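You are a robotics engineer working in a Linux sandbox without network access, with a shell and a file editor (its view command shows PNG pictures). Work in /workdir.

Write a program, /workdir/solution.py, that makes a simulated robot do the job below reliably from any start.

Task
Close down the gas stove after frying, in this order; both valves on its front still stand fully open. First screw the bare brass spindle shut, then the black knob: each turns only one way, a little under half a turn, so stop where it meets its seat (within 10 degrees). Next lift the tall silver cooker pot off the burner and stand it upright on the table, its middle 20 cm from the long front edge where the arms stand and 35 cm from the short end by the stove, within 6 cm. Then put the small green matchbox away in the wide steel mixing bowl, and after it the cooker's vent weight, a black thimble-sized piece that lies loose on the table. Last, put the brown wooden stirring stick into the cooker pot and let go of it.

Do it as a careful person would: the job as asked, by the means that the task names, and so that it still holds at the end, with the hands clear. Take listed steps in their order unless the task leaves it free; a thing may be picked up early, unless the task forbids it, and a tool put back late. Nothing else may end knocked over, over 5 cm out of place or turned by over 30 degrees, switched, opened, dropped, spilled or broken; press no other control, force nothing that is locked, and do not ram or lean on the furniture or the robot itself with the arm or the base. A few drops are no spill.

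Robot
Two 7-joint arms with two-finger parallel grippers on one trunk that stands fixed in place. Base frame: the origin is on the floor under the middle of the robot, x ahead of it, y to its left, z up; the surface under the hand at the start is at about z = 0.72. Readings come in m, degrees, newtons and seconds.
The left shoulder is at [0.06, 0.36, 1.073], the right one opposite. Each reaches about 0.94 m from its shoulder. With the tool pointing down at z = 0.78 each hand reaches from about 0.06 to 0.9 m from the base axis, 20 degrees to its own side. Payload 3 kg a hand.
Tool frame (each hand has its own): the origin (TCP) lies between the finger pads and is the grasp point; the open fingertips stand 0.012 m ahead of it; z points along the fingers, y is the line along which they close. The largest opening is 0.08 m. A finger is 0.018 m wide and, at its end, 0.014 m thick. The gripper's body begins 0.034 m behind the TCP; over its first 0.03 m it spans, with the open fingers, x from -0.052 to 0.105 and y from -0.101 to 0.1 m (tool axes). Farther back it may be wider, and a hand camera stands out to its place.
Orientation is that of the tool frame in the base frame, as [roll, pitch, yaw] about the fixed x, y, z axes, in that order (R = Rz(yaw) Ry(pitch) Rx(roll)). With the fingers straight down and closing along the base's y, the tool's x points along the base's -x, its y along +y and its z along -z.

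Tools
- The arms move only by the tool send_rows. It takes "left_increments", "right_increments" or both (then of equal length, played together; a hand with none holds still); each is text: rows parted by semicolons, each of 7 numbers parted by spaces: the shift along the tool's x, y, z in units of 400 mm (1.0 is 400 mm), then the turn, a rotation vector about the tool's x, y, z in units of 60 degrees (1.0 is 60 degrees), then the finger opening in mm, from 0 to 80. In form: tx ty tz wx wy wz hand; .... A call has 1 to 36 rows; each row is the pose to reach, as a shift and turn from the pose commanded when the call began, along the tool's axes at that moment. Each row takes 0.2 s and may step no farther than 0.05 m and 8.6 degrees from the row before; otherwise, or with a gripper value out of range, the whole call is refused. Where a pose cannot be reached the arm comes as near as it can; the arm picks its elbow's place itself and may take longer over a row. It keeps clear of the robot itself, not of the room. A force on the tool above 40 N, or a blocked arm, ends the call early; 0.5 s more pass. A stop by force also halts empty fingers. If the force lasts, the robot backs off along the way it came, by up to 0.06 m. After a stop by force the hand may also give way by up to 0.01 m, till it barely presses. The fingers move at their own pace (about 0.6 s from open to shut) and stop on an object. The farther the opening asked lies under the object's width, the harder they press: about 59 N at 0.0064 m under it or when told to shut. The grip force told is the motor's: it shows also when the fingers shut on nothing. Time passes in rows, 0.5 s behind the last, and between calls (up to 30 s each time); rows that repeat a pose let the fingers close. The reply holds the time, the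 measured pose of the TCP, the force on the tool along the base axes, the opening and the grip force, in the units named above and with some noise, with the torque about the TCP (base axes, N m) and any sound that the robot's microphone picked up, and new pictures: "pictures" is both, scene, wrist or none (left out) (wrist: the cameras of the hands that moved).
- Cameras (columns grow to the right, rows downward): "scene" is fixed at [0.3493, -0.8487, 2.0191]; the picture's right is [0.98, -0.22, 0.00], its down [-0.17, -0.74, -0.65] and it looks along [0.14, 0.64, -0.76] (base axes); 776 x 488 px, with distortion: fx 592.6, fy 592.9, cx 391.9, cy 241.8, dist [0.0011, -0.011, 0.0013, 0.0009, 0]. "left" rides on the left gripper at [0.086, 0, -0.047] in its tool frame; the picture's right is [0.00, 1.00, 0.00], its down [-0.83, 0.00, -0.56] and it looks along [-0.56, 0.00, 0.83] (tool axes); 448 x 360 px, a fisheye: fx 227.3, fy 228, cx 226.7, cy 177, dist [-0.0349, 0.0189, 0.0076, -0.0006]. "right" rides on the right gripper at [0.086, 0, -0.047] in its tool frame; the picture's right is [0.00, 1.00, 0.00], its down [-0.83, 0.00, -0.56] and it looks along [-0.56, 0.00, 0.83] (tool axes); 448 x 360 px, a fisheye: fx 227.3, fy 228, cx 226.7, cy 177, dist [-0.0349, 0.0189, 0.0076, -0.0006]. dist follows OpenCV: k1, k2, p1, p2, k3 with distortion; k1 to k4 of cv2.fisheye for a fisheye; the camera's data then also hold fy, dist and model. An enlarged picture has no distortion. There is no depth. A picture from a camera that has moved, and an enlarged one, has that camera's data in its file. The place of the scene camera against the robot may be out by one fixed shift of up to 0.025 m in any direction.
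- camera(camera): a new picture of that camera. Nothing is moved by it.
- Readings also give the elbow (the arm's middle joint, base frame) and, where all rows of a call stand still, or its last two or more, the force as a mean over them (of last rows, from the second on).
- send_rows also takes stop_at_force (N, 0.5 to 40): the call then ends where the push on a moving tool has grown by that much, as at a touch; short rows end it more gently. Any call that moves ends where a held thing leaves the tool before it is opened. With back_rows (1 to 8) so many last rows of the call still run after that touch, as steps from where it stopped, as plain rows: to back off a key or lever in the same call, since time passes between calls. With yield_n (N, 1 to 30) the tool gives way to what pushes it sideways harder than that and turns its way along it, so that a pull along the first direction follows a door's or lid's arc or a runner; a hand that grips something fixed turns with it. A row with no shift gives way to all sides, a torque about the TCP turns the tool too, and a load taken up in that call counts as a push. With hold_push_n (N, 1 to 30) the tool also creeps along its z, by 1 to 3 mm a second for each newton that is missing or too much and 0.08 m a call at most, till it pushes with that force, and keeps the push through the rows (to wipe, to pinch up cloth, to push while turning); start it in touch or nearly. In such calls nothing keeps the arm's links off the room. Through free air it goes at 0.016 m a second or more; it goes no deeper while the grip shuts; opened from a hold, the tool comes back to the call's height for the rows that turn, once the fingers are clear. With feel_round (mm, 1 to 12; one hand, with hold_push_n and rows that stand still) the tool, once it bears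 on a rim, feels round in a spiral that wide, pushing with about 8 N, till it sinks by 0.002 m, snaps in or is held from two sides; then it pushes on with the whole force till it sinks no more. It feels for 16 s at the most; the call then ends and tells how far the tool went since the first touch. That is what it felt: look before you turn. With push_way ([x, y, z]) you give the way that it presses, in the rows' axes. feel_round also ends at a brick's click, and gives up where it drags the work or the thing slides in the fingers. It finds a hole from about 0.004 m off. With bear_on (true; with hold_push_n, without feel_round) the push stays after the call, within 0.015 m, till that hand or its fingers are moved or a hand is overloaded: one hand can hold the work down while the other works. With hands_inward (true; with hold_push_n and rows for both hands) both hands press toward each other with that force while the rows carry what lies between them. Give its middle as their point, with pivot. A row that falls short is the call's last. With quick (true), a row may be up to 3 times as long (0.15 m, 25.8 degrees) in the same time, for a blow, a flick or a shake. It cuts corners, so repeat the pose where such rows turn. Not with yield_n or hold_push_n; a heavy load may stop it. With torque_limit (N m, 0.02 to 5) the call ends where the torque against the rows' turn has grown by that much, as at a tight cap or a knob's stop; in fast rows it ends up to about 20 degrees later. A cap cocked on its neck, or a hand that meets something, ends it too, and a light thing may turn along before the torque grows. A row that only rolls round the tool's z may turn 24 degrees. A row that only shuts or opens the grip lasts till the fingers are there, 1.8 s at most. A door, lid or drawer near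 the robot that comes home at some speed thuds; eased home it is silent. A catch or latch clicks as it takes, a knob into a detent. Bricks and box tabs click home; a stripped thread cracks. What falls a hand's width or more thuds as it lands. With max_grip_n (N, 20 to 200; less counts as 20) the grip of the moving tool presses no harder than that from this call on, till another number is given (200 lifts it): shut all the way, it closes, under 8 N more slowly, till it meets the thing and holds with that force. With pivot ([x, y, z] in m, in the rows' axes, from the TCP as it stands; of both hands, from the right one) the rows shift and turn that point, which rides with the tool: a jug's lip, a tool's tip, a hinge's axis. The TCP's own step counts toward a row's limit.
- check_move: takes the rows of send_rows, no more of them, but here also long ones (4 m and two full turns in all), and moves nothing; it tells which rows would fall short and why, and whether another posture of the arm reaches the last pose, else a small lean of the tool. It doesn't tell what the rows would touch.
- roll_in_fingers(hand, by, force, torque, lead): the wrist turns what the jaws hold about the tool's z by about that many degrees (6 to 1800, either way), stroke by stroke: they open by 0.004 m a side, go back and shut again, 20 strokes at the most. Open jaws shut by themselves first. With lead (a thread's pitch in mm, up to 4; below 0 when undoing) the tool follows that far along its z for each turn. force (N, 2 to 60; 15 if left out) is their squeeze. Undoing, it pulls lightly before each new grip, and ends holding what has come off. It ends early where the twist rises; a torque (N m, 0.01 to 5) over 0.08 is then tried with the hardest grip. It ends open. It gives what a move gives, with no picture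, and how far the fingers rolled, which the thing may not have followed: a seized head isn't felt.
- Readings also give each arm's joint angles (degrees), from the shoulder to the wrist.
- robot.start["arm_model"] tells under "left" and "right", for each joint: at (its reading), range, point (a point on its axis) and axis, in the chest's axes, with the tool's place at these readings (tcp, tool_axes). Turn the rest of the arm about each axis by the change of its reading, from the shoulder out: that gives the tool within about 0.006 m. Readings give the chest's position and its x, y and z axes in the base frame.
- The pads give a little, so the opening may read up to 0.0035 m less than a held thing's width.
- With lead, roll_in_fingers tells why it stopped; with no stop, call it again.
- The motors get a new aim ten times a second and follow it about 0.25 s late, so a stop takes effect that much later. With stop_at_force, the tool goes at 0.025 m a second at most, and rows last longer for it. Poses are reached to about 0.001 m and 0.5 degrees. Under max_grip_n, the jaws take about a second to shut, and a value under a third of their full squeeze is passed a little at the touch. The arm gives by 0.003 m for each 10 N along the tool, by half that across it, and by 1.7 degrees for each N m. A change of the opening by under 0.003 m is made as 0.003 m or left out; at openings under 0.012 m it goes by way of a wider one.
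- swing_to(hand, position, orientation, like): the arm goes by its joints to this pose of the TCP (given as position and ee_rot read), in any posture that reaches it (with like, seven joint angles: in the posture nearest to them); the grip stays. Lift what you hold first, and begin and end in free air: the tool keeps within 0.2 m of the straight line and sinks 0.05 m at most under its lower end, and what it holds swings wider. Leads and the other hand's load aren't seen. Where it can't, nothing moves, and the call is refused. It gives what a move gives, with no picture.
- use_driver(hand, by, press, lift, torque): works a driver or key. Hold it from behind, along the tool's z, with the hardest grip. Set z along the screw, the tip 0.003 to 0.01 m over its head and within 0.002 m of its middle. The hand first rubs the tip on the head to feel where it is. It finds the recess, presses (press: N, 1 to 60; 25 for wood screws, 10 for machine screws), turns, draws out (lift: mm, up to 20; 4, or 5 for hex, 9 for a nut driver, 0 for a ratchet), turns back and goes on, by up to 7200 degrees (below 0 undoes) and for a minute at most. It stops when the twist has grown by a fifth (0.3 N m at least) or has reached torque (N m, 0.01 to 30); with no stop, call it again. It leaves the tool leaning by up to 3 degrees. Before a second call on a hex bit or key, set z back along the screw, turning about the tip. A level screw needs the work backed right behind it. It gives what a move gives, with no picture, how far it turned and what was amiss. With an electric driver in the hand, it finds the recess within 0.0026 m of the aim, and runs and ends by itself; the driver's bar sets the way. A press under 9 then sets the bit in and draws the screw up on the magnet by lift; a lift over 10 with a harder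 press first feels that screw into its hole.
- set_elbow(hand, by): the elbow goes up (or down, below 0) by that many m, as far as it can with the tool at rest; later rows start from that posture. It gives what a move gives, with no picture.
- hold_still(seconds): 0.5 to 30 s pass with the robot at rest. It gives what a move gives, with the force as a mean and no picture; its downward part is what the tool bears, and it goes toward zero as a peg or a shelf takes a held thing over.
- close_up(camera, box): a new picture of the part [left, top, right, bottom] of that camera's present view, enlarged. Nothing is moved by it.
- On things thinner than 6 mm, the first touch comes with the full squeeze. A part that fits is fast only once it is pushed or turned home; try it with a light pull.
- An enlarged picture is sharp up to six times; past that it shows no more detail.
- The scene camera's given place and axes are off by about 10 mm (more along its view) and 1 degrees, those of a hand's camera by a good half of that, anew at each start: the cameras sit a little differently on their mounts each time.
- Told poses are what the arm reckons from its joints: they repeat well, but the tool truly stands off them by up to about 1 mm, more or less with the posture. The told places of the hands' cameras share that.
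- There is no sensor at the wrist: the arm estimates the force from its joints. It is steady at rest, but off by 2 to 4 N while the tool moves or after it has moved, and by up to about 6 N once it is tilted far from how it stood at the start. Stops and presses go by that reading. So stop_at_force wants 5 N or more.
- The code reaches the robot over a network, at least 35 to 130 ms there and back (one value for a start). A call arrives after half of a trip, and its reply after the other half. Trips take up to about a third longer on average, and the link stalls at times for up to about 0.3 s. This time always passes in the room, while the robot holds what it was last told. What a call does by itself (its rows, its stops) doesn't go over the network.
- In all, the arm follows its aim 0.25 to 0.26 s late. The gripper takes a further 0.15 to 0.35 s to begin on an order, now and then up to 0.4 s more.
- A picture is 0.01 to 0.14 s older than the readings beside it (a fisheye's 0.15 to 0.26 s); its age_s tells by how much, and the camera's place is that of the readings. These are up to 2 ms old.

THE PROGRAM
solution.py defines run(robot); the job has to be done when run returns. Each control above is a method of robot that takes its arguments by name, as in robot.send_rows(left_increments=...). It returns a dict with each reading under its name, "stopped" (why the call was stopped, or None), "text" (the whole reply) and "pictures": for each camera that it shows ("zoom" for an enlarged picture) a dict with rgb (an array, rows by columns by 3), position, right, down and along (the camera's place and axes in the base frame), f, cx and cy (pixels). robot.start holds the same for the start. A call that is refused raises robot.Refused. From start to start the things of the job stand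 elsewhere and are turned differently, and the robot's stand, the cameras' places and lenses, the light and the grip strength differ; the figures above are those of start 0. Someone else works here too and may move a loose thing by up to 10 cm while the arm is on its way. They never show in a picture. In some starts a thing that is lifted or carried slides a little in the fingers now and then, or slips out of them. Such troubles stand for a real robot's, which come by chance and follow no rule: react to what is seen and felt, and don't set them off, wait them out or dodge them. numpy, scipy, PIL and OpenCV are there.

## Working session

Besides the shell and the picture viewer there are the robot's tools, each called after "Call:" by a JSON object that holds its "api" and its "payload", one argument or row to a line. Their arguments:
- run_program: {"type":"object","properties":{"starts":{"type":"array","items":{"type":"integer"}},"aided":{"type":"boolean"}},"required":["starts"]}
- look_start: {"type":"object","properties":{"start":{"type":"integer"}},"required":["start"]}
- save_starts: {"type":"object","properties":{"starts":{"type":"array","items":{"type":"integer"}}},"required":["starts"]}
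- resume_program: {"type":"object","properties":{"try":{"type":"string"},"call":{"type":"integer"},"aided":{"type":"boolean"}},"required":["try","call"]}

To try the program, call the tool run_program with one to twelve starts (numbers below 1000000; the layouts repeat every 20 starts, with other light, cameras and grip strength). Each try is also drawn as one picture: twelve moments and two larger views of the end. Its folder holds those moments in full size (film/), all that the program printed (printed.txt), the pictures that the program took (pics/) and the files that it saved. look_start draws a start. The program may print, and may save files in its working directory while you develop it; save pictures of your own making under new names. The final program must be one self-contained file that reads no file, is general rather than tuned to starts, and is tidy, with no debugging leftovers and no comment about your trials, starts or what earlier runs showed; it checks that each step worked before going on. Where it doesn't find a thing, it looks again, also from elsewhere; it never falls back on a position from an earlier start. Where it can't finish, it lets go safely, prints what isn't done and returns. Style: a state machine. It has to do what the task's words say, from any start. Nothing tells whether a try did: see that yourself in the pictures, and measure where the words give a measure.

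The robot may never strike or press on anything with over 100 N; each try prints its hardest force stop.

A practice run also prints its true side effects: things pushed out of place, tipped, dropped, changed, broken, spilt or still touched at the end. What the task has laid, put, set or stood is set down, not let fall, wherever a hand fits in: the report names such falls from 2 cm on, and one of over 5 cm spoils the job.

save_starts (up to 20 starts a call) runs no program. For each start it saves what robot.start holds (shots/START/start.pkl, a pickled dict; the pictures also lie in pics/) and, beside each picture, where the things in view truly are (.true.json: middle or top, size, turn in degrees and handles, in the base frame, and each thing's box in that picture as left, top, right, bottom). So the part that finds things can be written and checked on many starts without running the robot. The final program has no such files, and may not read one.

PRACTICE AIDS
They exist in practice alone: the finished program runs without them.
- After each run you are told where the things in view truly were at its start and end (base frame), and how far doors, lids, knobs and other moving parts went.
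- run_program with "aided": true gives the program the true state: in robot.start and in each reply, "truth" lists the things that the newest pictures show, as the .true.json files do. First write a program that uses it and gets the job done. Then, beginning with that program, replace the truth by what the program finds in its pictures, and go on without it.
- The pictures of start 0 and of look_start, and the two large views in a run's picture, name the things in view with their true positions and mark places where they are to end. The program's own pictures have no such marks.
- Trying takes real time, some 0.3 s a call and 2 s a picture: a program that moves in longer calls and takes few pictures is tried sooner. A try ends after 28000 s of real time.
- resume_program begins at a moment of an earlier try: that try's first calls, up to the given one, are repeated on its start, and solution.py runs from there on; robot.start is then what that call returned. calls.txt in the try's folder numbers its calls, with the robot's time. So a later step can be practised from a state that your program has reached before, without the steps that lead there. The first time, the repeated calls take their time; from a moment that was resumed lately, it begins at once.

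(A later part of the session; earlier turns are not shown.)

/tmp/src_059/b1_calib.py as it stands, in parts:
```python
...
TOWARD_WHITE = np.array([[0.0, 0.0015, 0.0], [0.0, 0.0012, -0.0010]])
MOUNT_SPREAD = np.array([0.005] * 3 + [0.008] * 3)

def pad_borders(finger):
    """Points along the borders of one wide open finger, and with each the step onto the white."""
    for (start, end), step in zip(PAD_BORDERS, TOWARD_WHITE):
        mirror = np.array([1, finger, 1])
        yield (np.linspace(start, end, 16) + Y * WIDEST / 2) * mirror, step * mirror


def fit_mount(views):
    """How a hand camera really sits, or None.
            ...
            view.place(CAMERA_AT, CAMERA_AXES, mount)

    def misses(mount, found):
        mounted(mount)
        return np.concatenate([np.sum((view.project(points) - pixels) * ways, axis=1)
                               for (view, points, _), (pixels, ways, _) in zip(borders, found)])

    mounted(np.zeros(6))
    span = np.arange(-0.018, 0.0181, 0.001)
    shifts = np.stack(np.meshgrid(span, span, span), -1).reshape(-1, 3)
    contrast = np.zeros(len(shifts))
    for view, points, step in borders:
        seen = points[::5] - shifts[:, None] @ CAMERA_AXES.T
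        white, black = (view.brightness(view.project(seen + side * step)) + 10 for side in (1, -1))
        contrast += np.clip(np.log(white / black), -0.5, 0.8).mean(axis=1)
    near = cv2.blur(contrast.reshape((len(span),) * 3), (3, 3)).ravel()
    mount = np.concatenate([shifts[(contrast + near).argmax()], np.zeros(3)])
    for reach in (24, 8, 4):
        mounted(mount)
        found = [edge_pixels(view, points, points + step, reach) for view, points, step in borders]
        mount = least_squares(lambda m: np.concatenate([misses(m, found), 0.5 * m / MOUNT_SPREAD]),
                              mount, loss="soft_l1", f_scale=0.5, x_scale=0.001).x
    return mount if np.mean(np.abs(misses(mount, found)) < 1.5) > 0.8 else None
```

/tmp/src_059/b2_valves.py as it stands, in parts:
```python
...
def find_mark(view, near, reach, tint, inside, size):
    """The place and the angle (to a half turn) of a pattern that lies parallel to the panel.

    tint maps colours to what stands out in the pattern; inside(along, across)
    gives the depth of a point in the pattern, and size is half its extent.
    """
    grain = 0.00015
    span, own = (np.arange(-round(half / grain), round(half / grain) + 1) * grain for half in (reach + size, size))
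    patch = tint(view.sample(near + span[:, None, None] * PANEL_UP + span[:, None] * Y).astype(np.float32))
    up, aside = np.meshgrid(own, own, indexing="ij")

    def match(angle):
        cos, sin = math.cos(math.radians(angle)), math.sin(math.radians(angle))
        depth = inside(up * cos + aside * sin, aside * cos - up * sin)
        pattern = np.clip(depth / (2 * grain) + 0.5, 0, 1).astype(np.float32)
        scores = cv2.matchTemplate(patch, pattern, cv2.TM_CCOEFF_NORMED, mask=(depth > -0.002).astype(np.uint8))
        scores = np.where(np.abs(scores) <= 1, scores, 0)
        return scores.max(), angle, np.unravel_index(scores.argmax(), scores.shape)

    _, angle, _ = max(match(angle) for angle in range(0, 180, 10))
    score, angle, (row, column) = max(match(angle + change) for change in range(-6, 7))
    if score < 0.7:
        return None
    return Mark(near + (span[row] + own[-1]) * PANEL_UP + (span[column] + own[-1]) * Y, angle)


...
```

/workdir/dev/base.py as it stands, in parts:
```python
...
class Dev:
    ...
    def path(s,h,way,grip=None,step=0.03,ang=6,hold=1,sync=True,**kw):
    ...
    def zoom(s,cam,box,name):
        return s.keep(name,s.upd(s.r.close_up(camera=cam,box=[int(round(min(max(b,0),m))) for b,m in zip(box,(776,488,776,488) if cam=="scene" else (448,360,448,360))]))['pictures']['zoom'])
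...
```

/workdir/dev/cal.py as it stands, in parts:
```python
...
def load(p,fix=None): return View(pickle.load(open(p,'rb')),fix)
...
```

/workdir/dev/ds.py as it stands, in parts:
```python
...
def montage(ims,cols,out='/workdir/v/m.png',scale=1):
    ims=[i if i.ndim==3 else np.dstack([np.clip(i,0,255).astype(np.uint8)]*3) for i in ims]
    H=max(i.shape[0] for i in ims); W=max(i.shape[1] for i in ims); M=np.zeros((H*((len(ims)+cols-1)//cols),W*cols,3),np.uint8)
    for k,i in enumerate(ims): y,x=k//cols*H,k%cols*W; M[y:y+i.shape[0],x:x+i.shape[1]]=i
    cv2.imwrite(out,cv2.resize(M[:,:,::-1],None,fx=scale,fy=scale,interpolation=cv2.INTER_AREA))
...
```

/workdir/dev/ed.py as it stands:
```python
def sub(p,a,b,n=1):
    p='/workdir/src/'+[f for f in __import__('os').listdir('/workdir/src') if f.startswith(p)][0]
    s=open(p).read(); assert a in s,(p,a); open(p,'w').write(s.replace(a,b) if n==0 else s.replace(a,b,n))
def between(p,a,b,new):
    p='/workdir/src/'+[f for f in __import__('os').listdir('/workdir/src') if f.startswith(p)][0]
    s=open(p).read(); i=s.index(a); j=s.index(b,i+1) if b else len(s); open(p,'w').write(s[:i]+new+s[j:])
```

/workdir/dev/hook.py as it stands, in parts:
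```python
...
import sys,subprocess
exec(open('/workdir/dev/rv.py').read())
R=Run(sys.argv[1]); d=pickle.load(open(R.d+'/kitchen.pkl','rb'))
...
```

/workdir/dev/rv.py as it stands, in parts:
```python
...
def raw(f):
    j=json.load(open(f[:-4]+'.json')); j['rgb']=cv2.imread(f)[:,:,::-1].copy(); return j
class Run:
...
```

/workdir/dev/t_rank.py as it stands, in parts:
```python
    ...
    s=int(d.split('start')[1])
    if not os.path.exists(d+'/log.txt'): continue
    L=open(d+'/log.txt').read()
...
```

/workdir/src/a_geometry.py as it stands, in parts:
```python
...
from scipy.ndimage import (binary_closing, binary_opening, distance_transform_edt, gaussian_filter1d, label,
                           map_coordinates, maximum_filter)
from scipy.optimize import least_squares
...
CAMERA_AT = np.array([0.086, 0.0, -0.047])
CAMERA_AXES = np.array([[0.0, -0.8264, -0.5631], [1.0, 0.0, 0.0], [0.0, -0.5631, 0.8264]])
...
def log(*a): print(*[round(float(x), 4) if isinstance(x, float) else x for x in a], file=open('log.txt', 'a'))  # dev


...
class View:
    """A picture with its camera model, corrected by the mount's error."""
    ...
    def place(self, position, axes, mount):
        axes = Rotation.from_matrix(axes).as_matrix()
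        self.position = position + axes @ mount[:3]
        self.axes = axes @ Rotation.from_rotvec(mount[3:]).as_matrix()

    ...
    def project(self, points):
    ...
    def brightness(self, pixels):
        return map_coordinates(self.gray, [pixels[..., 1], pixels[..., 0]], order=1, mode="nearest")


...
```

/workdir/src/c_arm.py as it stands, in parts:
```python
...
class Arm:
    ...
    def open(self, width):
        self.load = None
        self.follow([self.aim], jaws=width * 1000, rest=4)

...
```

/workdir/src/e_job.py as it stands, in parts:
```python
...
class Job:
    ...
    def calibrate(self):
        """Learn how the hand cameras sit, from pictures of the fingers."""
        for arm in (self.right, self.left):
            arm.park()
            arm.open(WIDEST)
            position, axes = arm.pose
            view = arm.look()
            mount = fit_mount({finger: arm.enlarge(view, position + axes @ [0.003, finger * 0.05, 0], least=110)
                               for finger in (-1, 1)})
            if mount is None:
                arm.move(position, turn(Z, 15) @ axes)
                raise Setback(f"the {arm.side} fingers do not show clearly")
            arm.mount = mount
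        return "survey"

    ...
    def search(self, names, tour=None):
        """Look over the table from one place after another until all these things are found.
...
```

Call:
{"api": "run_program", "payload": {
  "starts": [310,311,313,314,315,316,317,319,323,332,338,326]
}}

```text
start 310: the program ran to its end; ended at 535 s after 308 calls; force stops 1, the hardest at 40 N; side effects: none; picture: runs/063_start310/film.png
truly, at the start (base frame, m): black gas knob middle [0.661, -0.042, 0.795], turned to 160.0 degrees (shut 0.0, open 160.0); pressure cooker pot middle [0.833, 0.303, 0.913], turned -90.0 degrees; cooking table top [0.535, -0.266, 0.72], turned -90.0 degrees; matchbox middle [0.572, 0.278, 0.727], turned -42.0 degrees; steel mixing bowl middle [0.255, -0.089, 0.751], turned 25.0 degrees; cooker vent weight middle [0.509, -0.2, 0.729], turned 41.0 degrees; wooden stirring stick middle [0.388, 0.427, 0.724], turned -161.0 degrees; power key middle [0.694, -0.097, 0.898], slid to -0.0 (shut 0.0, open 0.002); plus key middle [0.703, -0.057, 0.9], slid to -0.0 (shut 0.0, open 0.002); egg middle [0.824, -0.052, 0.927], turned 169.0 degrees; minus key middle [0.709, 0.033, 0.9], slid to -0.0 (shut 0.0, open 0.002); blue jar lid middle [0.598, -0.139, 0.838], turned -90.0 degrees; egg middle [0.83, 0.002, 0.927], turned 22.0 degrees; egg middle [0.875, -0.056, 0.927], turned -178.0 degrees; induction cooktop middle [0.833, -0.023, 0.872], turned -94.0 degrees; egg middle [0.896, 0.001, 0.927], turned 115.0 degrees
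truly, at the end (base frame, m): brass gas spindle middle [0.661, 0.322, 0.795], turned to 0.0 degrees (shut 0.0, open 160.0); black gas knob middle [0.661, -0.042, 0.795], turned to 0.0 degrees (shut 0.0, open 160.0); pressure cooker pot middle [0.377, 0.124, 0.788], turned -92.0 degrees; cooking table top [0.535, -0.266, 0.72], turned -90.0 degrees; matchbox middle [0.253, -0.077, 0.731], turned -89.0 degrees; steel mixing bowl middle [0.255, -0.089, 0.751], turned 25.0 degrees; cooker vent weight middle [0.288, -0.085, 0.733], turned -107.0 degrees; wooden stirring stick middle [0.377, 0.123, 0.769], turned 61.0 degrees
truly, parts that move: black gas knob turns from 0 (shut) to 160 (open) degrees: 160 at the start, -0 to 160 on the way, 0 at the end; power key slides from 0 (shut) to 2 (open) mm: -0 at the start, -0 to -0 on the way, -0 at the end; plus key slides from 0 (shut) to 2 (open) mm: -0 at the start, -0 to -0 on the way, -0 at the end; minus key slides from 0 (shut) to 2 (open) mm: -0 at the start, -0 to -0 on the way, -0 at the end; brass gas spindle turns from 0 (shut) to 160 (open) degrees: 160 at the start, -0 to 160 on the way, 0 at the end; matchbox tray slides from 0 (shut) to 36 (open) mm: 0 at the start, 0 to 0 on the way, 0 at the end
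stick: the fingers have not closed on the stick where they should
stick: the left arm was stopped (stopped in row 5 (left hand): the held thing left the tool; the commanded pose is now the measured one)

start 311: the program ran to its end; ended at 41 s after 50 calls; force stops 0; side effects: none; picture: runs/063_start311/film.png
truly, at the start (base frame, m): black gas knob middle [0.711, -0.092, 0.795], turned to 160.0 degrees (shut 0.0, open 160.0); pressure cooker pot middle [0.883, 0.253, 0.913], turned -90.0 degrees; cooking table top [0.585, -0.316, 0.72], turned -90.0 degrees; matchbox middle [0.622, 0.228, 0.727], turned -42.0 degrees; steel mixing bowl middle [0.337, -0.162, 0.751], turned -178.0 degrees; cooker vent weight middle [0.296, -0.315, 0.729], turned 159.0 degrees; wooden stirring stick middle [0.374, 0.159, 0.724], turned -102.0 degrees; power key middle [0.744, -0.147, 0.898], slid to -0.0 (shut 0.0, open 0.002)
truly, at the end (base frame, m): black gas knob middle [0.711, -0.092, 0.795], turned to 160.0 degrees (shut 0.0, open 160.0); pressure cooker pot middle [0.883, 0.253, 0.913], turned -90.0 degrees; cooking table top [0.585, -0.316, 0.72], turned -90.0 degrees; matchbox middle [0.622, 0.228, 0.727], turned -42.0 degrees; steel mixing bowl middle [0.337, -0.162, 0.751], turned -178.0 degrees; cooker vent weight middle [0.296, -0.315, 0.729], turned 159.0 degrees; wooden stirring stick middle [0.374, 0.159, 0.724], turned -102.0 degrees
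truly, parts that move: black gas knob turns from 0 (shut) to 160 (open) degrees: 160 at the start, 160 to 160 on the way, 160 at the end; power key slides from 0 (shut) to 2 (open) mm: -0 at the start, -0 to -0 on the way, -0 at the end
calibrate: the right fingers do not show clearly
calibrate: the right fingers do not show clearly
calibrate: the right fingers do not show clearly
calibrate: the right fingers do not show clearly
calibrate: the right fingers do not show clearly
calibrate: the right fingers do not show clearly
calibrate: the right fingers do not show clearly
calibrate: the right fingers do not show clearly
not done: shut the brass spindle
not done: shut the black knob
not done: stand the pot on the table
not done: put the matchbox in the bowl
not done: put the vent weight in the bowl
not done: put the stick in the pot

start 313: the program ran to its end; ended at 552 s after 307 calls; force stops 0; side effects: none; picture: runs/063_start313/film.png
truly, at the start (base frame, m): black gas knob middle [0.711, -0.042, 0.795], turned to 160.0 degrees (shut 0.0, open 160.0); pressure cooker pot middle [0.883, 0.303, 0.913], turned -90.0 degrees; cooking table top [0.585, -0.266, 0.72], turned -90.0 degrees; matchbox middle [0.622, 0.278, 0.727], turned -42.0 degrees; steel mixing bowl middle [0.384, -0.082, 0.751], turned 6.0 degrees; cooker vent weight middle [0.307, -0.284, 0.729], turned -48.0 degrees; wooden stirring stick middle [0.346, 0.259, 0.724], turned -91.0 degrees; power key middle [0.744, -0.097, 0.898], slid to -0.0 (shut 0.0, open 0.002); plus key middle [0.753, -0.057, 0.9], slid to -0.0 (shut 0.0, open 0.002); blue jar lid middle [0.648, -0.139, 0.838], turned -90.0 degrees; minus key middle [0.759, 0.033, 0.9], slid to -0.0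 (shut 0.0, open 0.002)
truly, at the end (base frame, m): black gas knob middle [0.711, -0.043, 0.795], turned to 0.0 degrees (shut 0.0, open 160.0); pressure cooker pot middle [0.426, 0.12, 0.788], turned -92.0 degrees; cooking table top [0.585, -0.266, 0.72], turned -90.0 degrees; matchbox middle [0.389, -0.09, 0.731], turned -60.0 degrees; steel mixing bowl middle [0.384, -0.082, 0.751], turned 6.0 degrees; cooker vent weight middle [0.358, -0.095, 0.733], turned -80.0 degrees; wooden stirring stick middle [0.424, 0.118, 0.77], turned -91.0 degrees
truly, parts that move: black gas knob turns from 0 (shut) to 160 (open) degrees: 160 at the start, -0 to 160 on the way, 0 at the end; power key slides from 0 (shut) to 2 (open) mm: -0 at the start, -0 to -0 on the way, -0 at the end; plus key slides from 0 (shut) to 2 (open) mm: -0 at the start, -0 to -0 on the way, -0 at the end; minus key slides from 0 (shut) to 2 (open) mm: -0 at the start, -0 to -0 on the way, -0 at the end; brass gas spindle turns from 0 (shut) to 160 (open) degrees: 160 at the start, -0 to 160 on the way, 0 at the end; matchbox tray slides from 0 (shut) to 36 (open) mm: 0 at the start, 0 to 0 on the way, 0 at the end
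stick: the right arm was stopped (stopped in row 7 (right hand): the held thing left the tool; the commanded pose is now the measured one)

start 314: the program ran to its end; ended at 478 s after 271 calls; force stops 0; side effects: none; picture: runs/063_start314/film.png
truly, at the start (base frame, m): brass gas spindle middle [0.711, 0.322, 0.795], turned to 160.0 degrees (shut 0.0, open 160.0); black gas knob middle [0.711, -0.042, 0.795], turned to 160.0 degrees (shut 0.0, open 160.0); pressure cooker pot middle [0.883, 0.303, 0.913], turned -90.0 degrees; cooking table top [0.585, -0.266, 0.72], turned -90.0 degrees; matchbox middle [0.622, 0.278, 0.727], turned -42.0 degrees; steel mixing bowl middle [0.314, -0.119, 0.751], turned -10.0 degrees; cooker vent weight middle [0.504, -0.349, 0.729], turned -6.0 degrees; wooden stirring stick middle [0.334, 0.303, 0.724], turned -154.0 degrees; blue jar lid middle [0.648, -0.139, 0.838], turned -90.0 degrees
truly, at the end (base frame, m): brass gas spindle middle [0.711, 0.322, 0.795], turned to 0.0 degrees (shut 0.0, open 160.0); black gas knob middle [0.711, -0.042, 0.795], turned to 0.0 degrees (shut 0.0, open 160.0); pressure cooker pot middle [0.424, 0.123, 0.788], turned -91.0 degrees; cooking table top [0.585, -0.266, 0.72], turned -90.0 degrees; matchbox middle [0.314, -0.102, 0.731], turned -89.0 degrees; steel mixing bowl middle [0.314, -0.119, 0.751], turned -10.0 degrees; cooker vent weight middle [0.317, -0.155, 0.733], turned 79.0 degrees; wooden stirring stick middle [0.425, 0.124, 0.767], turned -70.0 degrees
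truly, parts that move: brass gas spindle turns from 0 (shut) to 160 (open) degrees: 160 at the start, -0 to 160 on the way, 0 at the end; black gas knob turns from 0 (shut) to 160 (open) degrees: 160 at the start, -0 to 160 on the way, 0 at the end; power key slides from 0 (shut) to 2 (open) mm: -0 at the start, -0 to -0 on the way, -0 at the end; plus key slides from 0 (shut) to 2 (open) mm: -0 at the start, -0 to -0 on the way, -0 at the end; minus key slides from 0 (shut) to 2 (open) mm: -0 at the start, -0 to -0 on the way, -0 at the end; matchbox tray slides from 0 (shut) to 36 (open) mm: 0 at the start, 0 to 0 on the way, 0 at the end

start 315: the program ran to its end; ended at 509 s after 299 calls; force stops 1, the hardest at 40 N; side effects: none; picture: runs/063_start315/film.png
truly, at the start (base frame, m): black gas knob middle [0.711, -0.092, 0.795], turned to 160.0 degrees (shut 0.0, open 160.0); pressure cooker pot middle [0.883, 0.253, 0.913], turned -90.0 degrees; cooking table top [0.585, -0.316, 0.72], turned -90.0 degrees; matchbox middle [0.622, 0.228, 0.727], turned -42.0 degrees; steel mixing bowl middle [0.358, -0.168, 0.751], turned -151.0 degrees; cooker vent weight middle [0.408, -0.397, 0.729], turned -101.0 degrees; wooden stirring stick middle [0.428, 0.198, 0.724], turned -66.0 degrees; power key middle [0.744, -0.147, 0.898], slid to -0.0 (shut 0.0, open 0.002); plus key middle [0.753, -0.107, 0.9], slid to -0.0 (shut 0.0, open 0.002); blue jar lid middle [0.648, -0.189, 0.838], turned -90.0 degrees; minus key middle [0.759, -0.017, 0.9], slid to -0.0 (shut 0.0, open 0.002)
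truly, at the end (base frame, m): brass gas spindle middle [0.711, 0.272, 0.795], turned to 0.0 degrees (shut 0.0, open 160.0); black gas knob middle [0.711, -0.092, 0.795], turned to 0.0 degrees (shut 0.0, open 160.0); pressure cooker pot middle [0.429, 0.074, 0.788], turned -89.0 degrees; cooking table top [0.585, -0.316, 0.72], turned -90.0 degrees; matchbox middle [0.368, -0.158, 0.731], turned -136.0 degrees; steel mixing bowl middle [0.358, -0.168, 0.751], turned -151.0 degrees; cooker vent weight middle [0.338, -0.186, 0.733], turned -101.0 degrees; wooden stirring stick middle [0.429, 0.074, 0.768], turned -75.0 degrees
truly, parts that move: black gas knob turns from 0 (shut) to 160 (open) degrees: 160 at the start, -0 to 160 on the way, 0 at the end; power key slides from 0 (shut) to 2 (open) mm: -0 at the start, -0 to -0 on the way, -0 at the end; plus key slides from 0 (shut) to 2 (open) mm: -0 at the start, -0 to -0 on the way, -0 at the end; minus key slides from 0 (shut) to 2 (open) mm: -0 at the start, -0 to -0 on the way, -0 at the end; brass gas spindle turns from 0 (shut) to 160 (open) degrees: 160 at the start, -0 to 160 on the way, 0 at the end; matchbox tray slides from 0 (shut) to 36 (open) mm: 0 at the start, 0 to 0 on the way, 0 at the end

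start 316: the program ran to its end; ended at 554 s after 340 calls; force stops 1, the hardest at 40 N; side effects: none; picture: runs/063_start316/film.png
truly, at the start (base frame, m): black gas knob middle [0.661, -0.142, 0.795], turned to 160.0 degrees (shut 0.0, open 160.0); pressure cooker pot middle [0.833, 0.203, 0.913], turned -90.0 degrees; cooking table top [0.535, -0.366, 0.72], turned -90.0 degrees; matchbox middle [0.572, 0.178, 0.727], turned -42.0 degrees; steel mixing bowl middle [0.361, -0.202, 0.751], turned -116.0 degrees; cooker vent weight middle [0.44, -0.511, 0.729], turned 106.0 degrees; wooden stirring stick middle [0.377, 0.125, 0.724], turned -111.0 degrees; power key middle [0.694, -0.197, 0.898], slid to -0.0 (shut 0.0, open 0.002); plus key middle [0.703, -0.157, 0.9], slid to -0.0 (shut 0.0, open 0.002); blue jar lid middle [0.598, -0.239, 0.838], turned -90.0 degrees; egg middle [0.823, -0.152, 0.927], turned 169.0 degrees; egg middle [0.83, -0.098, 0.927], turned 22.0 degrees; turmeric jar middle [0.598, -0.239, 0.781], turned -90.0 degrees
truly, at the end (base frame, m): black gas knob middle [0.661, -0.142, 0.795], turned to 0.0 degrees (shut 0.0, open 160.0); pressure cooker pot middle [0.379, 0.029, 0.788], turned -91.0 degrees; cooking table top [0.535, -0.366, 0.72], turned -90.0 degrees; matchbox middle [0.372, -0.187, 0.731], turned -133.0 degrees; steel mixing bowl middle [0.361, -0.202, 0.751], turned -116.0 degrees; cooker vent weight middle [0.386, -0.222, 0.733], turned -105.0 degrees; wooden stirring stick middle [0.378, 0.029, 0.769], turned -74.0 degrees
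truly, parts that move: black gas knob turns from 0 (shut) to 160 (open) degrees: 160 at the start, -0 to 160 on the way, 0 at the end; power key slides from 0 (shut) to 2 (open) mm: -0 at the start, -0 to -0 on the way, -0 at the end; plus key slides from 0 (shut) to 2 (open) mm: -0 at the start, -0 to -0 on the way, -0 at the end; brass gas spindle turns from 0 (shut) to 160 (open) degrees: 160 at the start, -0 to 160 on the way, 0 at the end; minus key slides from 0 (shut) to 2 (open) mm: -0 at the start, -0 to -0 on the way, -0 at the end; matchbox tray slides from 0 (shut) to 36 (open) mm: 0 at the start, 0 to 0 on the way, 0 at the end

start 317: the program ran to its end; ended at 520 s after 317 calls; force stops 0; side effects: none; picture: runs/063_start317/film.png
truly, at the start (base frame, m): brass gas spindle middle [0.711, 0.322, 0.795], turned to 160.0 degrees (shut 0.0, open 160.0); black gas knob middle [0.711, -0.042, 0.795], turned to 160.0 degrees (shut 0.0, open 160.0); pressure cooker pot middle [0.883, 0.303, 0.913], turned -90.0 degrees; cooking table top [0.585, -0.266, 0.72], turned -90.0 degrees; matchbox middle [0.622, 0.278, 0.727], turned -42.0 degrees; steel mixing bowl middle [0.43, -0.11, 0.751], turned -90.0 degrees; cooker vent weight middle [0.441, -0.215, 0.729], turned 46.0 degrees; wooden stirring stick middle [0.369, 0.226, 0.724], turned 148.0 degrees; power key middle [0.744, -0.097, 0.898], slid to -0.0 (shut 0.0, open 0.002); plus key middle [0.753, -0.057, 0.9], slid to -0.0 (shut 0.0, open 0.002); blue jar lid middle [0.648, -0.139, 0.838], turned -90.0 degrees
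truly, at the end (base frame, m): brass gas spindle middle [0.711, 0.322, 0.795], turned to 0.0 degrees (shut 0.0, open 160.0); black gas knob middle [0.711, -0.042, 0.795], turned to 0.0 degrees (shut 0.0, open 160.0); pressure cooker pot middle [0.428, 0.12, 0.788], turned -93.0 degrees; cooking table top [0.585, -0.266, 0.72], turned -90.0 degrees; matchbox middle [0.429, -0.113, 0.731], turned -104.0 degrees; steel mixing bowl middle [0.43, -0.11, 0.751], turned -90.0 degrees; cooker vent weight middle [0.442, -0.067, 0.733], turned -16.0 degrees; wooden stirring stick middle [0.425, 0.121, 0.768], turned 107.0 degrees
truly, parts that move: brass gas spindle turns from 0 (shut) to 160 (open) degrees: 160 at the start, -0 to 160 on the way, 0 at the end; black gas knob turns from 0 (shut) to 160 (open) degrees: 160 at the start, -0 to 160 on the way, 0 at the end; power key slides from 0 (shut) to 2 (open) mm: -0 at the start, -0 to -0 on the way, -0 at the end; plus key slides from 0 (shut) to 2 (open) mm: -0 at the start, -0 to -0 on the way, -0 at the end; minus key slides from 0 (shut) to 2 (open) mm: -0 at the start, -0 to -0 on the way, -0 at the end; matchbox tray slides from 0 (shut) to 36 (open) mm: 0 at the start, 0 to 0 on the way, 0 at the end

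start 319: the program ran to its end; ended at 538 s after 309 calls; force stops 0; side effects: none; picture: runs/063_start319/film.png
truly, at the start (base frame, m): black gas knob middle [0.711, -0.092, 0.795], turned to 160.0 degrees (shut 0.0, open 160.0); pressure cooker pot middle [0.883, 0.253, 0.913], turned -90.0 degrees; cooking table top [0.585, -0.316, 0.72], turned -90.0 degrees; matchbox middle [0.622, 0.228, 0.727], turned -42.0 degrees; steel mixing bowl middle [0.364, -0.157, 0.751], turned -170.0 degrees; cooker vent weight middle [0.437, -0.466, 0.729], turned 128.0 degrees; wooden stirring stick middle [0.463, 0.253, 0.724], turned -34.0 degrees; blue jar lid middle [0.648, -0.189, 0.838], turned -90.0 degrees
truly, at the end (base frame, m): brass gas spindle middle [0.711, 0.272, 0.795], turned to 0.0 degrees (shut 0.0, open 160.0); black gas knob middle [0.711, -0.092, 0.795], turned to 0.0 degrees (shut 0.0, open 160.0); pressure cooker pot middle [0.427, 0.071, 0.788], turned -93.0 degrees; cooking table top [0.585, -0.316, 0.72], turned -90.0 degrees; matchbox middle [0.362, -0.164, 0.731], turned -105.0 degrees; steel mixing bowl middle [0.364, -0.157, 0.751], turned -170.0 degrees; cooker vent weight middle [0.371, -0.128, 0.733], turned -115.0 degrees; wooden stirring stick middle [0.425, 0.072, 0.77], turned -73.0 degrees
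truly, parts that move: black gas knob turns from 0 (shut) to 160 (open) degrees: 160 at the start, -0 to 160 on the way, 0 at the end; brass gas spindle turns from 0 (shut) to 160 (open) degrees: 160 at the start, -0 to 160 on the way, 0 at the end; power key slides from 0 (shut) to 2 (open) mm: -0 at the start, -0 to -0 on the way, -0 at the end; plus key slides from 0 (shut) to 2 (open) mm: -0 at the start, -0 to -0 on the way, -0 at the end; minus key slides from 0 (shut) to 2 (open) mm: -0 at the start, -0 to -0 on the way, -0 at the end; matchbox tray slides from 0 (shut) to 36 (open) mm: 0 at the start, 0 to 0 on the way, 0 at the end
stick: the left arm was stopped (stopped in row 6 (left hand): the held thing left the tool; the commanded pose is now the measured one)
stick: the fingers have not closed on the stick where they should

start 323: the program ran to its end; ended at 538 s after 310 calls; force stops 0; side effects: none; picture: runs/063_start323/film.png
truly, at the start (base frame, m): black gas knob middle [0.661, -0.092, 0.795], turned to 160.0 degrees (shut 0.0, open 160.0); pressure cooker pot middle [0.833, 0.253, 0.913], turned -90.0 degrees; cooking table top [0.535, -0.316, 0.72], turned -90.0 degrees; matchbox middle [0.572, 0.228, 0.727], turned -42.0 degrees; steel mixing bowl middle [0.342, -0.322, 0.751], turned -109.0 degrees; cooker vent weight middle [0.477, -0.345, 0.729], turned -28.0 degrees; wooden stirring stick middle [0.388, 0.252, 0.724], turned 8.0 degrees; power key middle [0.694, -0.147, 0.898], slid to -0.0 (shut 0.0, open 0.002); plus key middle [0.703, -0.107, 0.9], slid to -0.0 (shut 0.0, open 0.002)
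truly, at the end (base frame, m): brass gas spindle middle [0.661, 0.272, 0.795], turned to 0.0 degrees (shut 0.0, open 160.0); black gas knob middle [0.661, -0.092, 0.795], turned to 0.0 degrees (shut 0.0, open 160.0); pressure cooker pot middle [0.38, 0.069, 0.788], turned -93.0 degrees; cooking table top [0.535, -0.316, 0.72], turned -90.0 degrees; matchbox middle [0.345, -0.313, 0.731], turned -103.0 degrees; steel mixing bowl middle [0.342, -0.322, 0.751], turned -109.0 degrees; cooker vent weight middle [0.375, -0.327, 0.733], turned -28.0 degrees; wooden stirring stick middle [0.373, 0.068, 0.77], turned -78.0 degrees
truly, parts that move: black gas knob turns from 0 (shut) to 160 (open) degrees: 160 at the start, -0 to 160 on the way, 0 at the end; power key slides from 0 (shut) to 2 (open) mm: -0 at the start, -0 to -0 on the way, -0 at the end; plus key slides from 0 (shut) to 2 (open) mm: -0 at the start, -0 to -0 on the way, -0 at the end; minus key slides from 0 (shut) to 2 (open) mm: -0 at the start, -0 to -0 on the way, -0 at the end; brass gas spindle turns from 0 (shut) to 160 (open) degrees: 160 at the start, -0 to 160 on the way, 0 at the end; matchbox tray slides from 0 (shut) to 36 (open) mm: 0 at the start, 0 to 0 on the way, 0 at the end

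start 332: the program ran to its end; ended at 504 s after 267 calls; force stops 0; side effects: none; picture: runs/063_start332/film.png
truly, at the start (base frame, m): brass gas spindle middle [0.661, 0.322, 0.795], turned to 160.0 degrees (shut 0.0, open 160.0); black gas knob middle [0.661, -0.042, 0.795], turned to 160.0 degrees (shut 0.0, open 160.0); pressure cooker pot middle [0.833, 0.303, 0.913], turned -90.0 degrees; cooking table top [0.535, -0.266, 0.72], turned -90.0 degrees; matchbox middle [0.572, 0.278, 0.727], turned -42.0 degrees; steel mixing bowl middle [0.358, -0.136, 0.751], turned -15.0 degrees; cooker vent weight middle [0.473, -0.098, 0.729], turned -93.0 degrees; wooden stirring stick middle [0.377, 0.267, 0.724], turned -62.0 degrees; power key middle [0.694, -0.097, 0.898], slid to -0.0 (shut 0.0, open 0.002); plus key middle [0.703, -0.057, 0.9], slid to -0.0 (shut 0.0, open 0.002); minus key middle [0.709, 0.033, 0.9], slid to -0.0 (shut 0.0, open 0.002); blue jar lid middle [0.598, -0.139, 0.838], turned -90.0 degrees; egg middle [0.824, -0.052, 0.927], turned 169.0 degrees; egg middle [0.83, 0.002, 0.927], turned 22.0 degrees
truly, at the end (base frame, m): brass gas spindle middle [0.661, 0.322, 0.795], turned to 0.0 degrees (shut 0.0, open 160.0); black gas knob middle [0.661, -0.042, 0.795], turned to 0.0 degrees (shut 0.0, open 160.0); pressure cooker pot middle [0.372, 0.127, 0.788], turned -90.0 degrees; cooking table top [0.535, -0.266, 0.72], turned -90.0 degrees; matchbox middle [0.363, -0.121, 0.731], turned -118.0 degrees; steel mixing bowl middle [0.358, -0.136, 0.751], turned -15.0 degrees; cooker vent weight middle [0.341, -0.162, 0.733], turned 159.0 degrees; wooden stirring stick middle [0.375, 0.127, 0.768], turned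 -76.0 degrees
truly, parts that move: brass gas spindle turns from 0 (shut) to 160 (open) degrees: 160 at the start, -0 to 160 on the way, 0 at the end; black gas knob turns from 0 (shut) to 160 (open) degrees: 160 at the start, -0 to 160 on the way, 0 at the end; power key slides from 0 (shut) to 2 (open) mm: -0 at the start, -0 to -0 on the way, -0 at the end; plus key slides from 0 (shut) to 2 (open) mm: -0 at the start, -0 to -0 on the way, -0 at the end; minus key slides from 0 (shut) to 2 (open) mm: -0 at the start, -0 to -0 on the way, -0 at the end; matchbox tray slides from 0 (shut) to 36 (open) mm: 0 at the start, 0 to 0 on the way, 0 at the end

start 338: the program ran to its end; ended at 627 s after 365 calls; force stops 2, the hardest at 40 N; side effects: none; picture: runs/063_start338/film.png
truly, at the start (base frame, m): brass gas spindle middle [0.661, 0.272, 0.795], turned to 160.0 degrees (shut 0.0, open 160.0); black gas knob middle [0.661, -0.092, 0.795], turned to 160.0 degrees (shut 0.0, open 160.0); pressure cooker pot middle [0.833, 0.253, 0.913], turned -90.0 degrees; cooking table top [0.535, -0.316, 0.72], turned -90.0 degrees; matchbox middle [0.572, 0.228, 0.727], turned -42.0 degrees; steel mixing bowl middle [0.28, -0.371, 0.751], turned 90.0 degrees; cooker vent weight middle [0.469, -0.473, 0.729], turned 102.0 degrees; wooden stirring stick middle [0.452, 0.157, 0.724], turned -94.0 degrees; power key middle [0.694, -0.147, 0.898], slid to -0.0 (shut 0.0, open 0.002); plus key middle [0.703, -0.107, 0.9], slid to -0.0 (shut 0.0, open 0.002); blue jar lid middle [0.598, -0.189, 0.838], turned -90.0 degrees; minus key middle [0.709, -0.017, 0.9], slid to -0.0 (shut 0.0, open 0.002); egg middle [0.823, -0.102, 0.927], turned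 169.0 degrees; egg middle [0.83, -0.048, 0.927], turned 22.0 degrees; turmeric jar middle [0.598, -0.189, 0.781], turned -90.0 degrees
truly, at the end (base frame, m): brass gas spindle middle [0.661, 0.272, 0.795], turned to 0.0 degrees (shut 0.0, open 160.0); black gas knob middle [0.661, -0.092, 0.795], turned to 0.0 degrees (shut 0.0, open 160.0); pressure cooker pot middle [0.379, 0.075, 0.788], turned -90.0 degrees; cooking table top [0.535, -0.316, 0.72], turned -90.0 degrees; matchbox middle [0.28, -0.362, 0.731], turned -103.0 degrees; steel mixing bowl middle [0.28, -0.371, 0.751], turned 90.0 degrees; cooker vent weight middle [0.313, -0.377, 0.733], turned -35.0 degrees; wooden stirring stick middle [0.381, 0.073, 0.769], turned -90.0 degrees
truly, parts that move: brass gas spindle turns from 0 (shut) to 160 (open) degrees: 160 at the start, 0 to 160 on the way, 0 at the end; black gas knob turns from 0 (shut) to 160 (open) degrees: 160 at the start, -0 to 160 on the way, 0 at the end; power key slides from 0 (shut) to 2 (open) mm: -0 at the start, -0 to -0 on the way, -0 at the end; plus key slides from 0 (shut) to 2 (open) mm: -0 at the start, -0 to -0 on the way, -0 at the end; minus key slides from 0 (shut) to 2 (open) mm: -0 at the start, -0 to -0 on the way, -0 at the end; matchbox tray slides from 0 (shut) to 36 (open) mm: 0 at the start, 0 to 0 on the way, 0 at the end
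make_room: the right arm was stopped (stopped in row 4 (right hand): the held thing left the tool; the commanded pose is now the measured one)
weight: the fingers do not get down to the weight
weight: the fingers do not get down to the weight

start 326: the program ran to its end; ended at 442 s after 249 calls; force stops 0; side effects: none; picture: runs/063_start326/film.png
truly, at the start (base frame, m): brass gas spindle middle [0.661, 0.272, 0.795], turned to 160.0 degrees (shut 0.0, open 160.0); black gas knob middle [0.661, -0.092, 0.795], turned to 160.0 degrees (shut 0.0, open 160.0); pressure cooker pot middle [0.833, 0.253, 0.913], turned -90.0 degrees; cooking table top [0.535, -0.316, 0.72], turned -90.0 degrees; matchbox middle [0.572, 0.228, 0.727], turned -42.0 degrees; steel mixing bowl middle [0.26, -0.195, 0.751], turned 1.0 degrees; cooker vent weight middle [0.398, -0.281, 0.729], turned 27.0 degrees; wooden stirring stick middle [0.479, 0.405, 0.724], turned 175.0 degrees; power key middle [0.694, -0.147, 0.898], slid to -0.0 (shut 0.0, open 0.002); plus key middle [0.703, -0.107, 0.9], slid to -0.0 (shut 0.0, open 0.002); blue jar lid middle [0.598, -0.189, 0.838], turned -90.0 degrees; egg middle [0.823, -0.102, 0.927], turned 169.0 degrees; minus key middle [0.709, -0.017, 0.9], slid to -0.0 (shut 0.0, open 0.002); egg middle [0.83, -0.048, 0.927], turned 22.0 degrees; egg middle [0.875, -0.106, 0.927], turned -178.0 degrees; induction cooktop middle [0.832, -0.073, 0.872], turned -94.0 degrees
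truly, at the end (base frame, m): brass gas spindle middle [0.661, 0.272, 0.795], turned to 0.0 degrees (shut 0.0, open 160.0); black gas knob middle [0.661, -0.092, 0.795], turned to 0.0 degrees (shut 0.0, open 160.0); pressure cooker pot middle [0.374, 0.073, 0.788], turned -90.0 degrees; cooking table top [0.535, -0.316, 0.72], turned -90.0 degrees; matchbox middle [0.266, -0.184, 0.731], turned -135.0 degrees; steel mixing bowl middle [0.26, -0.195, 0.751], turned 1.0 degrees; cooker vent weight middle [0.237, -0.213, 0.733], turned 72.0 degrees; wooden stirring stick middle [0.372, 0.076, 0.774], turned 107.0 degrees
truly, parts that move: brass gas spindle turns from 0 (shut) to 160 (open) degrees: 160 at the start, -0 to 160 on the way, 0 at the end; black gas knob turns from 0 (shut) to 160 (open) degrees: 160 at the start, -0 to 160 on the way, 0 at the end; power key slides from 0 (shut) to 2 (open) mm: -0 at the start, -0 to -0 on the way, -0 at the end; plus key slides from 0 (shut) to 2 (open) mm: -0 at the start, -0 to -0 on the way, -0 at the end; minus key slides from 0 (shut) to 2 (open) mm: -0 at the start, -0 to -0 on the way, -0 at the end; matchbox tray slides from 0 (shut) to 36 (open) mm: 0 at the start, 0 to 0 on the way, 0 at the end
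```

```bash
cd /workdir && cat > /tmp/t1.py <<'EOF'
exec(open('/workdir/dev/rv.py').read())
src=open('/workdir/src/b1_calib.py').read().replace("    return mount if np.mean(np.abs(misses(mount, found)) < 1.5) > 0.8 else None","    return mount, misses(mount,found), borders, found")
exec(src)
fs=sorted(glob.glob('/workdir/runs/063_start311/pics/*zoom.png'),key=lambda f:int(os.path.basename(f).split('_')[0]))
ims=[]
for i in range(0,len(fs),2):
    vs={k:View(raw(f)) for k,f in zip((-1,1),fs[i:i+2])}
    m,ms,borders,found=fit_mount(vs)
    print(m*1000,np.mean(np.abs(ms)<1.5).round(2),np.abs(ms).reshape(4,-1).mean(1).round(1))
    if i in(0,6):
        for k,v in vs.items():
            im=v.rgb.copy()
            for (view,points,_),(px,_,_) in zip(borders,found):
                if view is v:
                    for p in v.project(points): cv2.circle(im,tuple(int(round(c)) for c in p),1,(255,0,0),-1)
                    for p in px: cv2.circle(im,tuple(int(round(c)) for c in p),1,(0,255,0),-1)
            ims.append(im)
print(ims[0].shape)
montage(ims[:2],2)
EOF
python3 /tmp/t1.py
```

```text
[ -6.9319 -10.952   19.2264 -24.8023  57.6273 -60.8483] 0.67 [0.9 0.2 1.7 1.9]
[  0.0437  -9.2967  17.6524   3.3451   9.0016 -21.6398] 0.77 [0.1 0.1 1.8 1.3]
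[ -0.9732 -10.2512  17.6974  -3.9005  16.2794 -31.8753] 0.77 [0.2 0.1 2.  1.5]
[ -0.0775  -9.4406  17.6586   2.3129   9.9434 -23.0066] 0.77 [0.2 0.1 1.7 1.5]
[ -1.4067  -9.7573  18.1299  -5.0832  19.2515 -27.9211] 0.75 [0.3 0.2 2.5 1.5]
[ -1.2351 -10.2933  17.5695  -5.0381  20.4523 -31.6686] 0.69 [0.3 0.2 1.9 2.4]
[  0.4116  -9.3975  17.6449   2.5064   6.9095 -19.8712] 0.8 [0.1 0.1 1.4 1.8]
[ -0.2383  -8.0898  18.0215   8.036   10.598  -13.8961] 0.73 [0.1 0.2 2.4 1.6]
(448, 448, 3)
```

View /workdir/v/m.png

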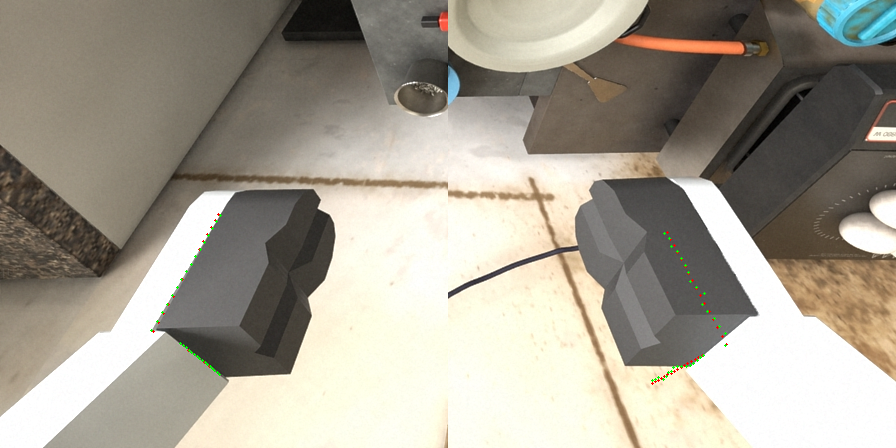

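```bash
cd /workdir && cat > /tmp/t1.py <<'EOF'
exec(open('/workdir/dev/rv.py').read())
fs=sorted(glob.glob('/workdir/runs/063_start311/pics/*zoom.png'),key=lambda f:int(os.path.basename(f).split('_')[0]))
views={k:View(raw(f)) for k,f in zip((-1,1),fs[:2])}
borders = [(view, points, step) for finger, view in views.items() for points, step in pad_borders(finger)]
def mounted(mount):
    for view in views.values(): view.place(CAMERA_AT, CAMERA_AXES, mount)
mounted(np.zeros(6))
print([ (v.focal,v.centre) for v in views.values()])
span = np.arange(-0.03, 0.0301, 0.001)
shifts = np.stack(np.meshgrid(span, span, span), -1).reshape(-1, 3)
parts=[]
for view, points, step in borders:
    seen = points[::5] - shifts[:, None] @ CAMERA_AXES.T
    white, black = (view.brightness(view.project(seen + side * step)) + 10 for side in (1, -1))
    parts.append(np.clip(np.log(white / black), -0.5, 0.8).mean(axis=1))
contrast=sum(parts)
for i in np.argsort(-contrast)[:60:6]: print(shifts[i]*1000,contrast[i].round(2),[round(float(p[i]),2) for p in parts])
# mounts in other runs
ms=[]
for d in sorted(glob.glob('/workdir/runs/0[56][0-9]_*')):
    try:
        R=Run(d)
        ms+=[m for m in R.mount.values() if m is not None]
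    except Exception: pass
ms=np.array(ms)*1000; print(len(ms),ms.mean(0),ms.std(0),ms.min(0),ms.max(0))
EOF
python3 /tmp/t1.py
```

```text
[(array([496.6, 496.6]), array([583.2, -75.6])), (array([510.3, 510.3]), array([-128.8,  -83.4]))]
[ 0. -5. 20.] 2.93 [0.79, 0.56, 0.79, 0.79]
[ 0. -7. 20.] 2.7 [0.79, 0.76, 0.6, 0.54]
[ 1. -7. 19.] 2.39 [0.77, 0.67, 0.17, 0.79]
[-1. -7. 19.] 2.27 [0.44, 0.46, 0.6, 0.78]
[  3. -10.  17.] 2.2 [0.6, 0.8, 0.2, 0.6]
[ 1. -8. 19.] 2.15 [0.79, 0.78, -0.02, 0.6]
[ -5. -11.  13.] 2.08 [0.49, 0.02, 0.77, 0.79]
[ 2. -7. 19.] 2.03 [0.37, 0.69, 0.17, 0.8]
[ 3. -3. 23.] 1.99 [-0.19, 0.6, 0.79, 0.79]
[ 0. -6. 22.] 1.97 [0.55, 0.8, 0.6, 0.02]
144 [-0.1739 -1.4049  0.1332 -3.0002 -1.9278  1.6113] [3.3413 3.6507 6.917  7.3791 6.0069 6.1546] [ -8.6732 -11.3501 -14.2413 -25.0381 -17.78   -13.8488] [ 9.8595  6.7801 16.6046 21.2437 12.5168 15.8065]
```

```bash
cd /workdir && cp src/b1_calib.py /tmp/b1_old.py && cat > /tmp/e.py <<'EOF'
exec(open('/workdir/dev/ed.py').read())
sub('b1','''    span = np.arange(-0.018, 0.0181, 0.001)
    shifts = np.stack(np.meshgrid(span, span, span), -1).reshape(-1, 3)
''','''    grid = np.stack(np.meshgrid(*(np.arange(-most, most + 1) * 0.001 for most in (20, 20, 32)), indexing="ij"), -1)
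    shifts = grid.reshape(-1, 3)
''')
sub('b1','''    near = cv2.blur(contrast.reshape((len(span),) * 3), (3, 3)).ravel()
''','''    near = uniform_filter(contrast.reshape(grid.shape[:3]), (3, 3, 1)).ravel()
''')
sub('b1','MOUNT_SPREAD = np.array([0.005] * 3 + [0.008] * 3)','MOUNT_SPREAD = np.array([0.005, 0.005, 0.008] + [0.008] * 3)')
sub('a','map_coordinates, maximum_filter)','map_coordinates, maximum_filter, uniform_filter)')
EOF
python3 /tmp/e.py; cat > /tmp/t1.py <<'EOF'
exec(open('/workdir/dev/rv.py').read())
from multiprocessing import Pool
import time
def variant(path):
    g=dict(globals()); exec(open(path).read().replace("    return mount if np.mean(np.abs(misses(mount, found)) < 1.5) > 0.8 else None","    return mount, np.mean(np.abs(misses(mount, found)) < 1.5)"),g); return g['fit_mount']
old,new=variant('/tmp/b1_old.py'),variant('/workdir/src/b1_calib.py')
def job(d):
    if not os.path.exists(d+'/log.txt') or 'STATE calibrate' not in open(d+'/log.txt').read(): return []
    fs=sorted(glob.glob(d+'/pics/*zoom.png'),key=lambda f:int(os.path.basename(f).split('_')[0]))[:4]
    out=[]
    for i in range(0,len(fs)-1,2):
        mk=lambda:{k:View(raw(f)) for k,f in zip((-1,1),fs[i:i+2])}
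        a=old(mk()); t=time.time(); b=new(mk()); out.append((os.path.basename(d),a,b,time.time()-t))
    return out
with Pool(2) as P: res=sum(P.map(job,sorted(glob.glob('/workdir/runs/0[56][0-9]_*'))),[])
print(len(res),'time',np.mean([r[3] for r in res]),'worst fit',np.sort([r[2][1] for r in res])[:10].round(2))
for n,a,b,_ in res:
    if np.abs(a[0]-b[0])[:3].max()>0.0004 or b[1]<0.9: print(n,(a[0]*1000).round(1),round(a[1],2),(b[0]*1000).round(1),round(b[1],2))
EOF
python3 /tmp/t1.py
```

```text
140 time 0.41641506978443693 worst fit [0.94 0.94 0.94 0.94 0.94 0.94 0.94 0.94 0.94 0.94]
063_start311 [ -6.9 -11.   19.2 -24.8  57.6 -60.8] 0.67 [ 0.3 -5.4 19.6 11.3  5.3 16.3] 0.98
063_start311 [  0.   -9.3  17.7   3.3   9.  -21.6] 0.77 [ 0.4 -5.4 19.6 11.4  4.8 16.6] 0.98
```

```bash
cd /workdir && sed -i 's/< 1.5) > 0.8 else None/< 1.5) > 0.87 else None/' src/b1_calib.py && ./build.sh && python3 - <<'EOF'
import glob,re,numpy as np
acc=[];sec=[];none=[];w=[]
for d in sorted(glob.glob('runs/05[3-9]_*')+glob.glob('runs/06*')):
    try: t=open(d+'/log.txt').read()
    except: continue
    for l in t.splitlines():
        m=re.match(r'(spot \w+ (bowl|pot) |pot (Thing|None))(.*)\[([^\[\]]*)\]$',l)
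        if m:
            s=[float(x) for x in m.group(5).split(',') if x.strip()]
            if 'None' in l: none.append((s[0] if s else 0,d[5:]))
            else:
                acc.append((s[0],d[5:],l[:70]))
                if len(s)>1: sec.append(s[1])
acc.sort(); print(len(acc)); [print(a) for a in acc[:14]]
print('second',np.sort(sec)[-10:]); print('none',sorted(none)[-6:],len(none))
EOF
cat > /tmp/t1.py <<'EOF'
exec(open('/workdir/dev/rv.py').read())
import re
from multiprocessing import Pool
exec(open('/workdir/src/b2_valves.py').read().replace("    if score < 0.7:\n        return None","    find_mark.score=score"))
def job(d):
    try:
        t=open(d+'/log.txt').read()
        if 'STATE calibrate' not in t: return []
        g=lambda k:np.array([float(x) for x in re.search(rf'valve {k} \[([^\]]*)\]',t).group(1).split()])
        tip,kn=g('spindle'),g('knob'); R=Run(d)
    except Exception: return []
    out=[]
    for n in R.f:
        if 'zoom' not in R.f[n] or n<20 or n>330: continue
        j=json.load(open(R.f[n][:-4]+'.json')); p=np.array(j['position'])
        for name,pt,f in(('slot',tip,find_slot),('ptr',kn,find_pointer)):
            if np.linalg.norm(p-pt)<0.25 and abs(p[1]-pt[1])<0.08:
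                v=R[n]; px=v.project(pt)
                if np.all(np.abs(px-224)<100):
                    f(v,pt,0.006 if name=='slot' else 0.02); out.append((name,round(float(find_mark.score),2),os.path.basename(d),n,round(float(np.linalg.norm(p-pt)),2)))
    return out
with Pool(2) as P: res=sum(P.map(job,sorted(glob.glob('/workdir/runs/05[69]_*')+glob.glob('/workdir/runs/06*'))),[])
for k in('slot','ptr'):
    r=sorted(x[1:] for x in res if x[0]==k); print(k,len(r),r[:6])
EOF
python3 /tmp/t1.py
```

```text
662
(0.35, '056_start226', 'spot left bowl (array([ 0.2571, -0.1965,  0.782 ]), 0) [0.35, 0.14, 0.')
(0.39, '056_start222', 'spot left bowl (array([ 0.2644, -0.158 ,  0.782 ]), 0) [0.39, 0.13, 0.')
(0.39, '056_start227', 'spot left bowl (array([ 0.4814, -0.1338,  0.782 ]), 0) [0.39, 0.11]')
(0.39, '056_start231', 'spot left bowl (array([ 0.3333, -0.163 ,  0.782 ]), 0) [0.39, 0.12, 0.')
(0.4, '053_start215', 'spot right bowl (array([ 0.3566, -0.1655,  0.782 ]), 0) [0.4, 0.13]')
(0.4, '053_start219', 'spot right bowl (array([ 0.3673, -0.1589,  0.782 ]), 0) [0.4, 0.13]')
(0.4, '056_start220', 'spot left bowl (array([ 0.2736, -0.1345,  0.782 ]), 0) [0.4, 0.12, 0.1')
(0.41, '053_start212', 'spot left bowl (array([ 0.3547, -0.138 ,  0.782 ]), 0) [0.41, 0.13, 0.')
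(0.43, '053_start201', 'spot left bowl (array([ 0.3303, -0.1445,  0.782 ]), 0) [0.43, 0.19, 0.')
(0.43, '053_start205', 'spot left bowl (array([ 0.3827, -0.0886,  0.782 ]), 0) [0.43]')
(0.43, '053_start213', 'spot left bowl (array([ 0.3828, -0.0852,  0.782 ]), 0) [0.43, 0.15]')
(0.43, '056_start233', 'spot left bowl (array([ 0.3834, -0.0814,  0.782 ]), 0) [0.43, 0.19, 0.')
(0.43, '056_start238', 'spot left bowl (array([ 0.2808, -0.3717,  0.782 ]), 0) [0.43]')
(0.45, '053_start201', 'spot right bowl (array([ 0.3323, -0.1465,  0.782 ]), 0) [0.45, 0.25, 0')
second [0.43 0.43 0.43 0.44 0.44 0.45 0.45 0.46 0.46 0.46]
none [(0.37, '059_start258'), (0.37, '059_start298'), (0.37, '063_start323'), (0.38, '059_start243'), (0.39, '056_start223'), (0.39, '056_start223')] 35
slot 423 [(0.86, '056_start226', 70, 0.12), (0.86, '060_start306', 74, 0.12), (0.86, '060_start306', 83, 0.12), (0.86, '063_start338', 69, 0.12), (0.86, '063_start338', 158, 0.12), (0.87, '056_start231', 84, 0.12)]
ptr 201 [(0.76, '063_start314', 172, 0.2), (0.77, '056_start238', 166, 0.2), (0.78, '060_start306', 213, 0.2), (0.79, '059_start225', 164, 0.2), (0.79, '063_start313', 170, 0.2), (0.81, '056_start237', 170, 0.2)]
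```

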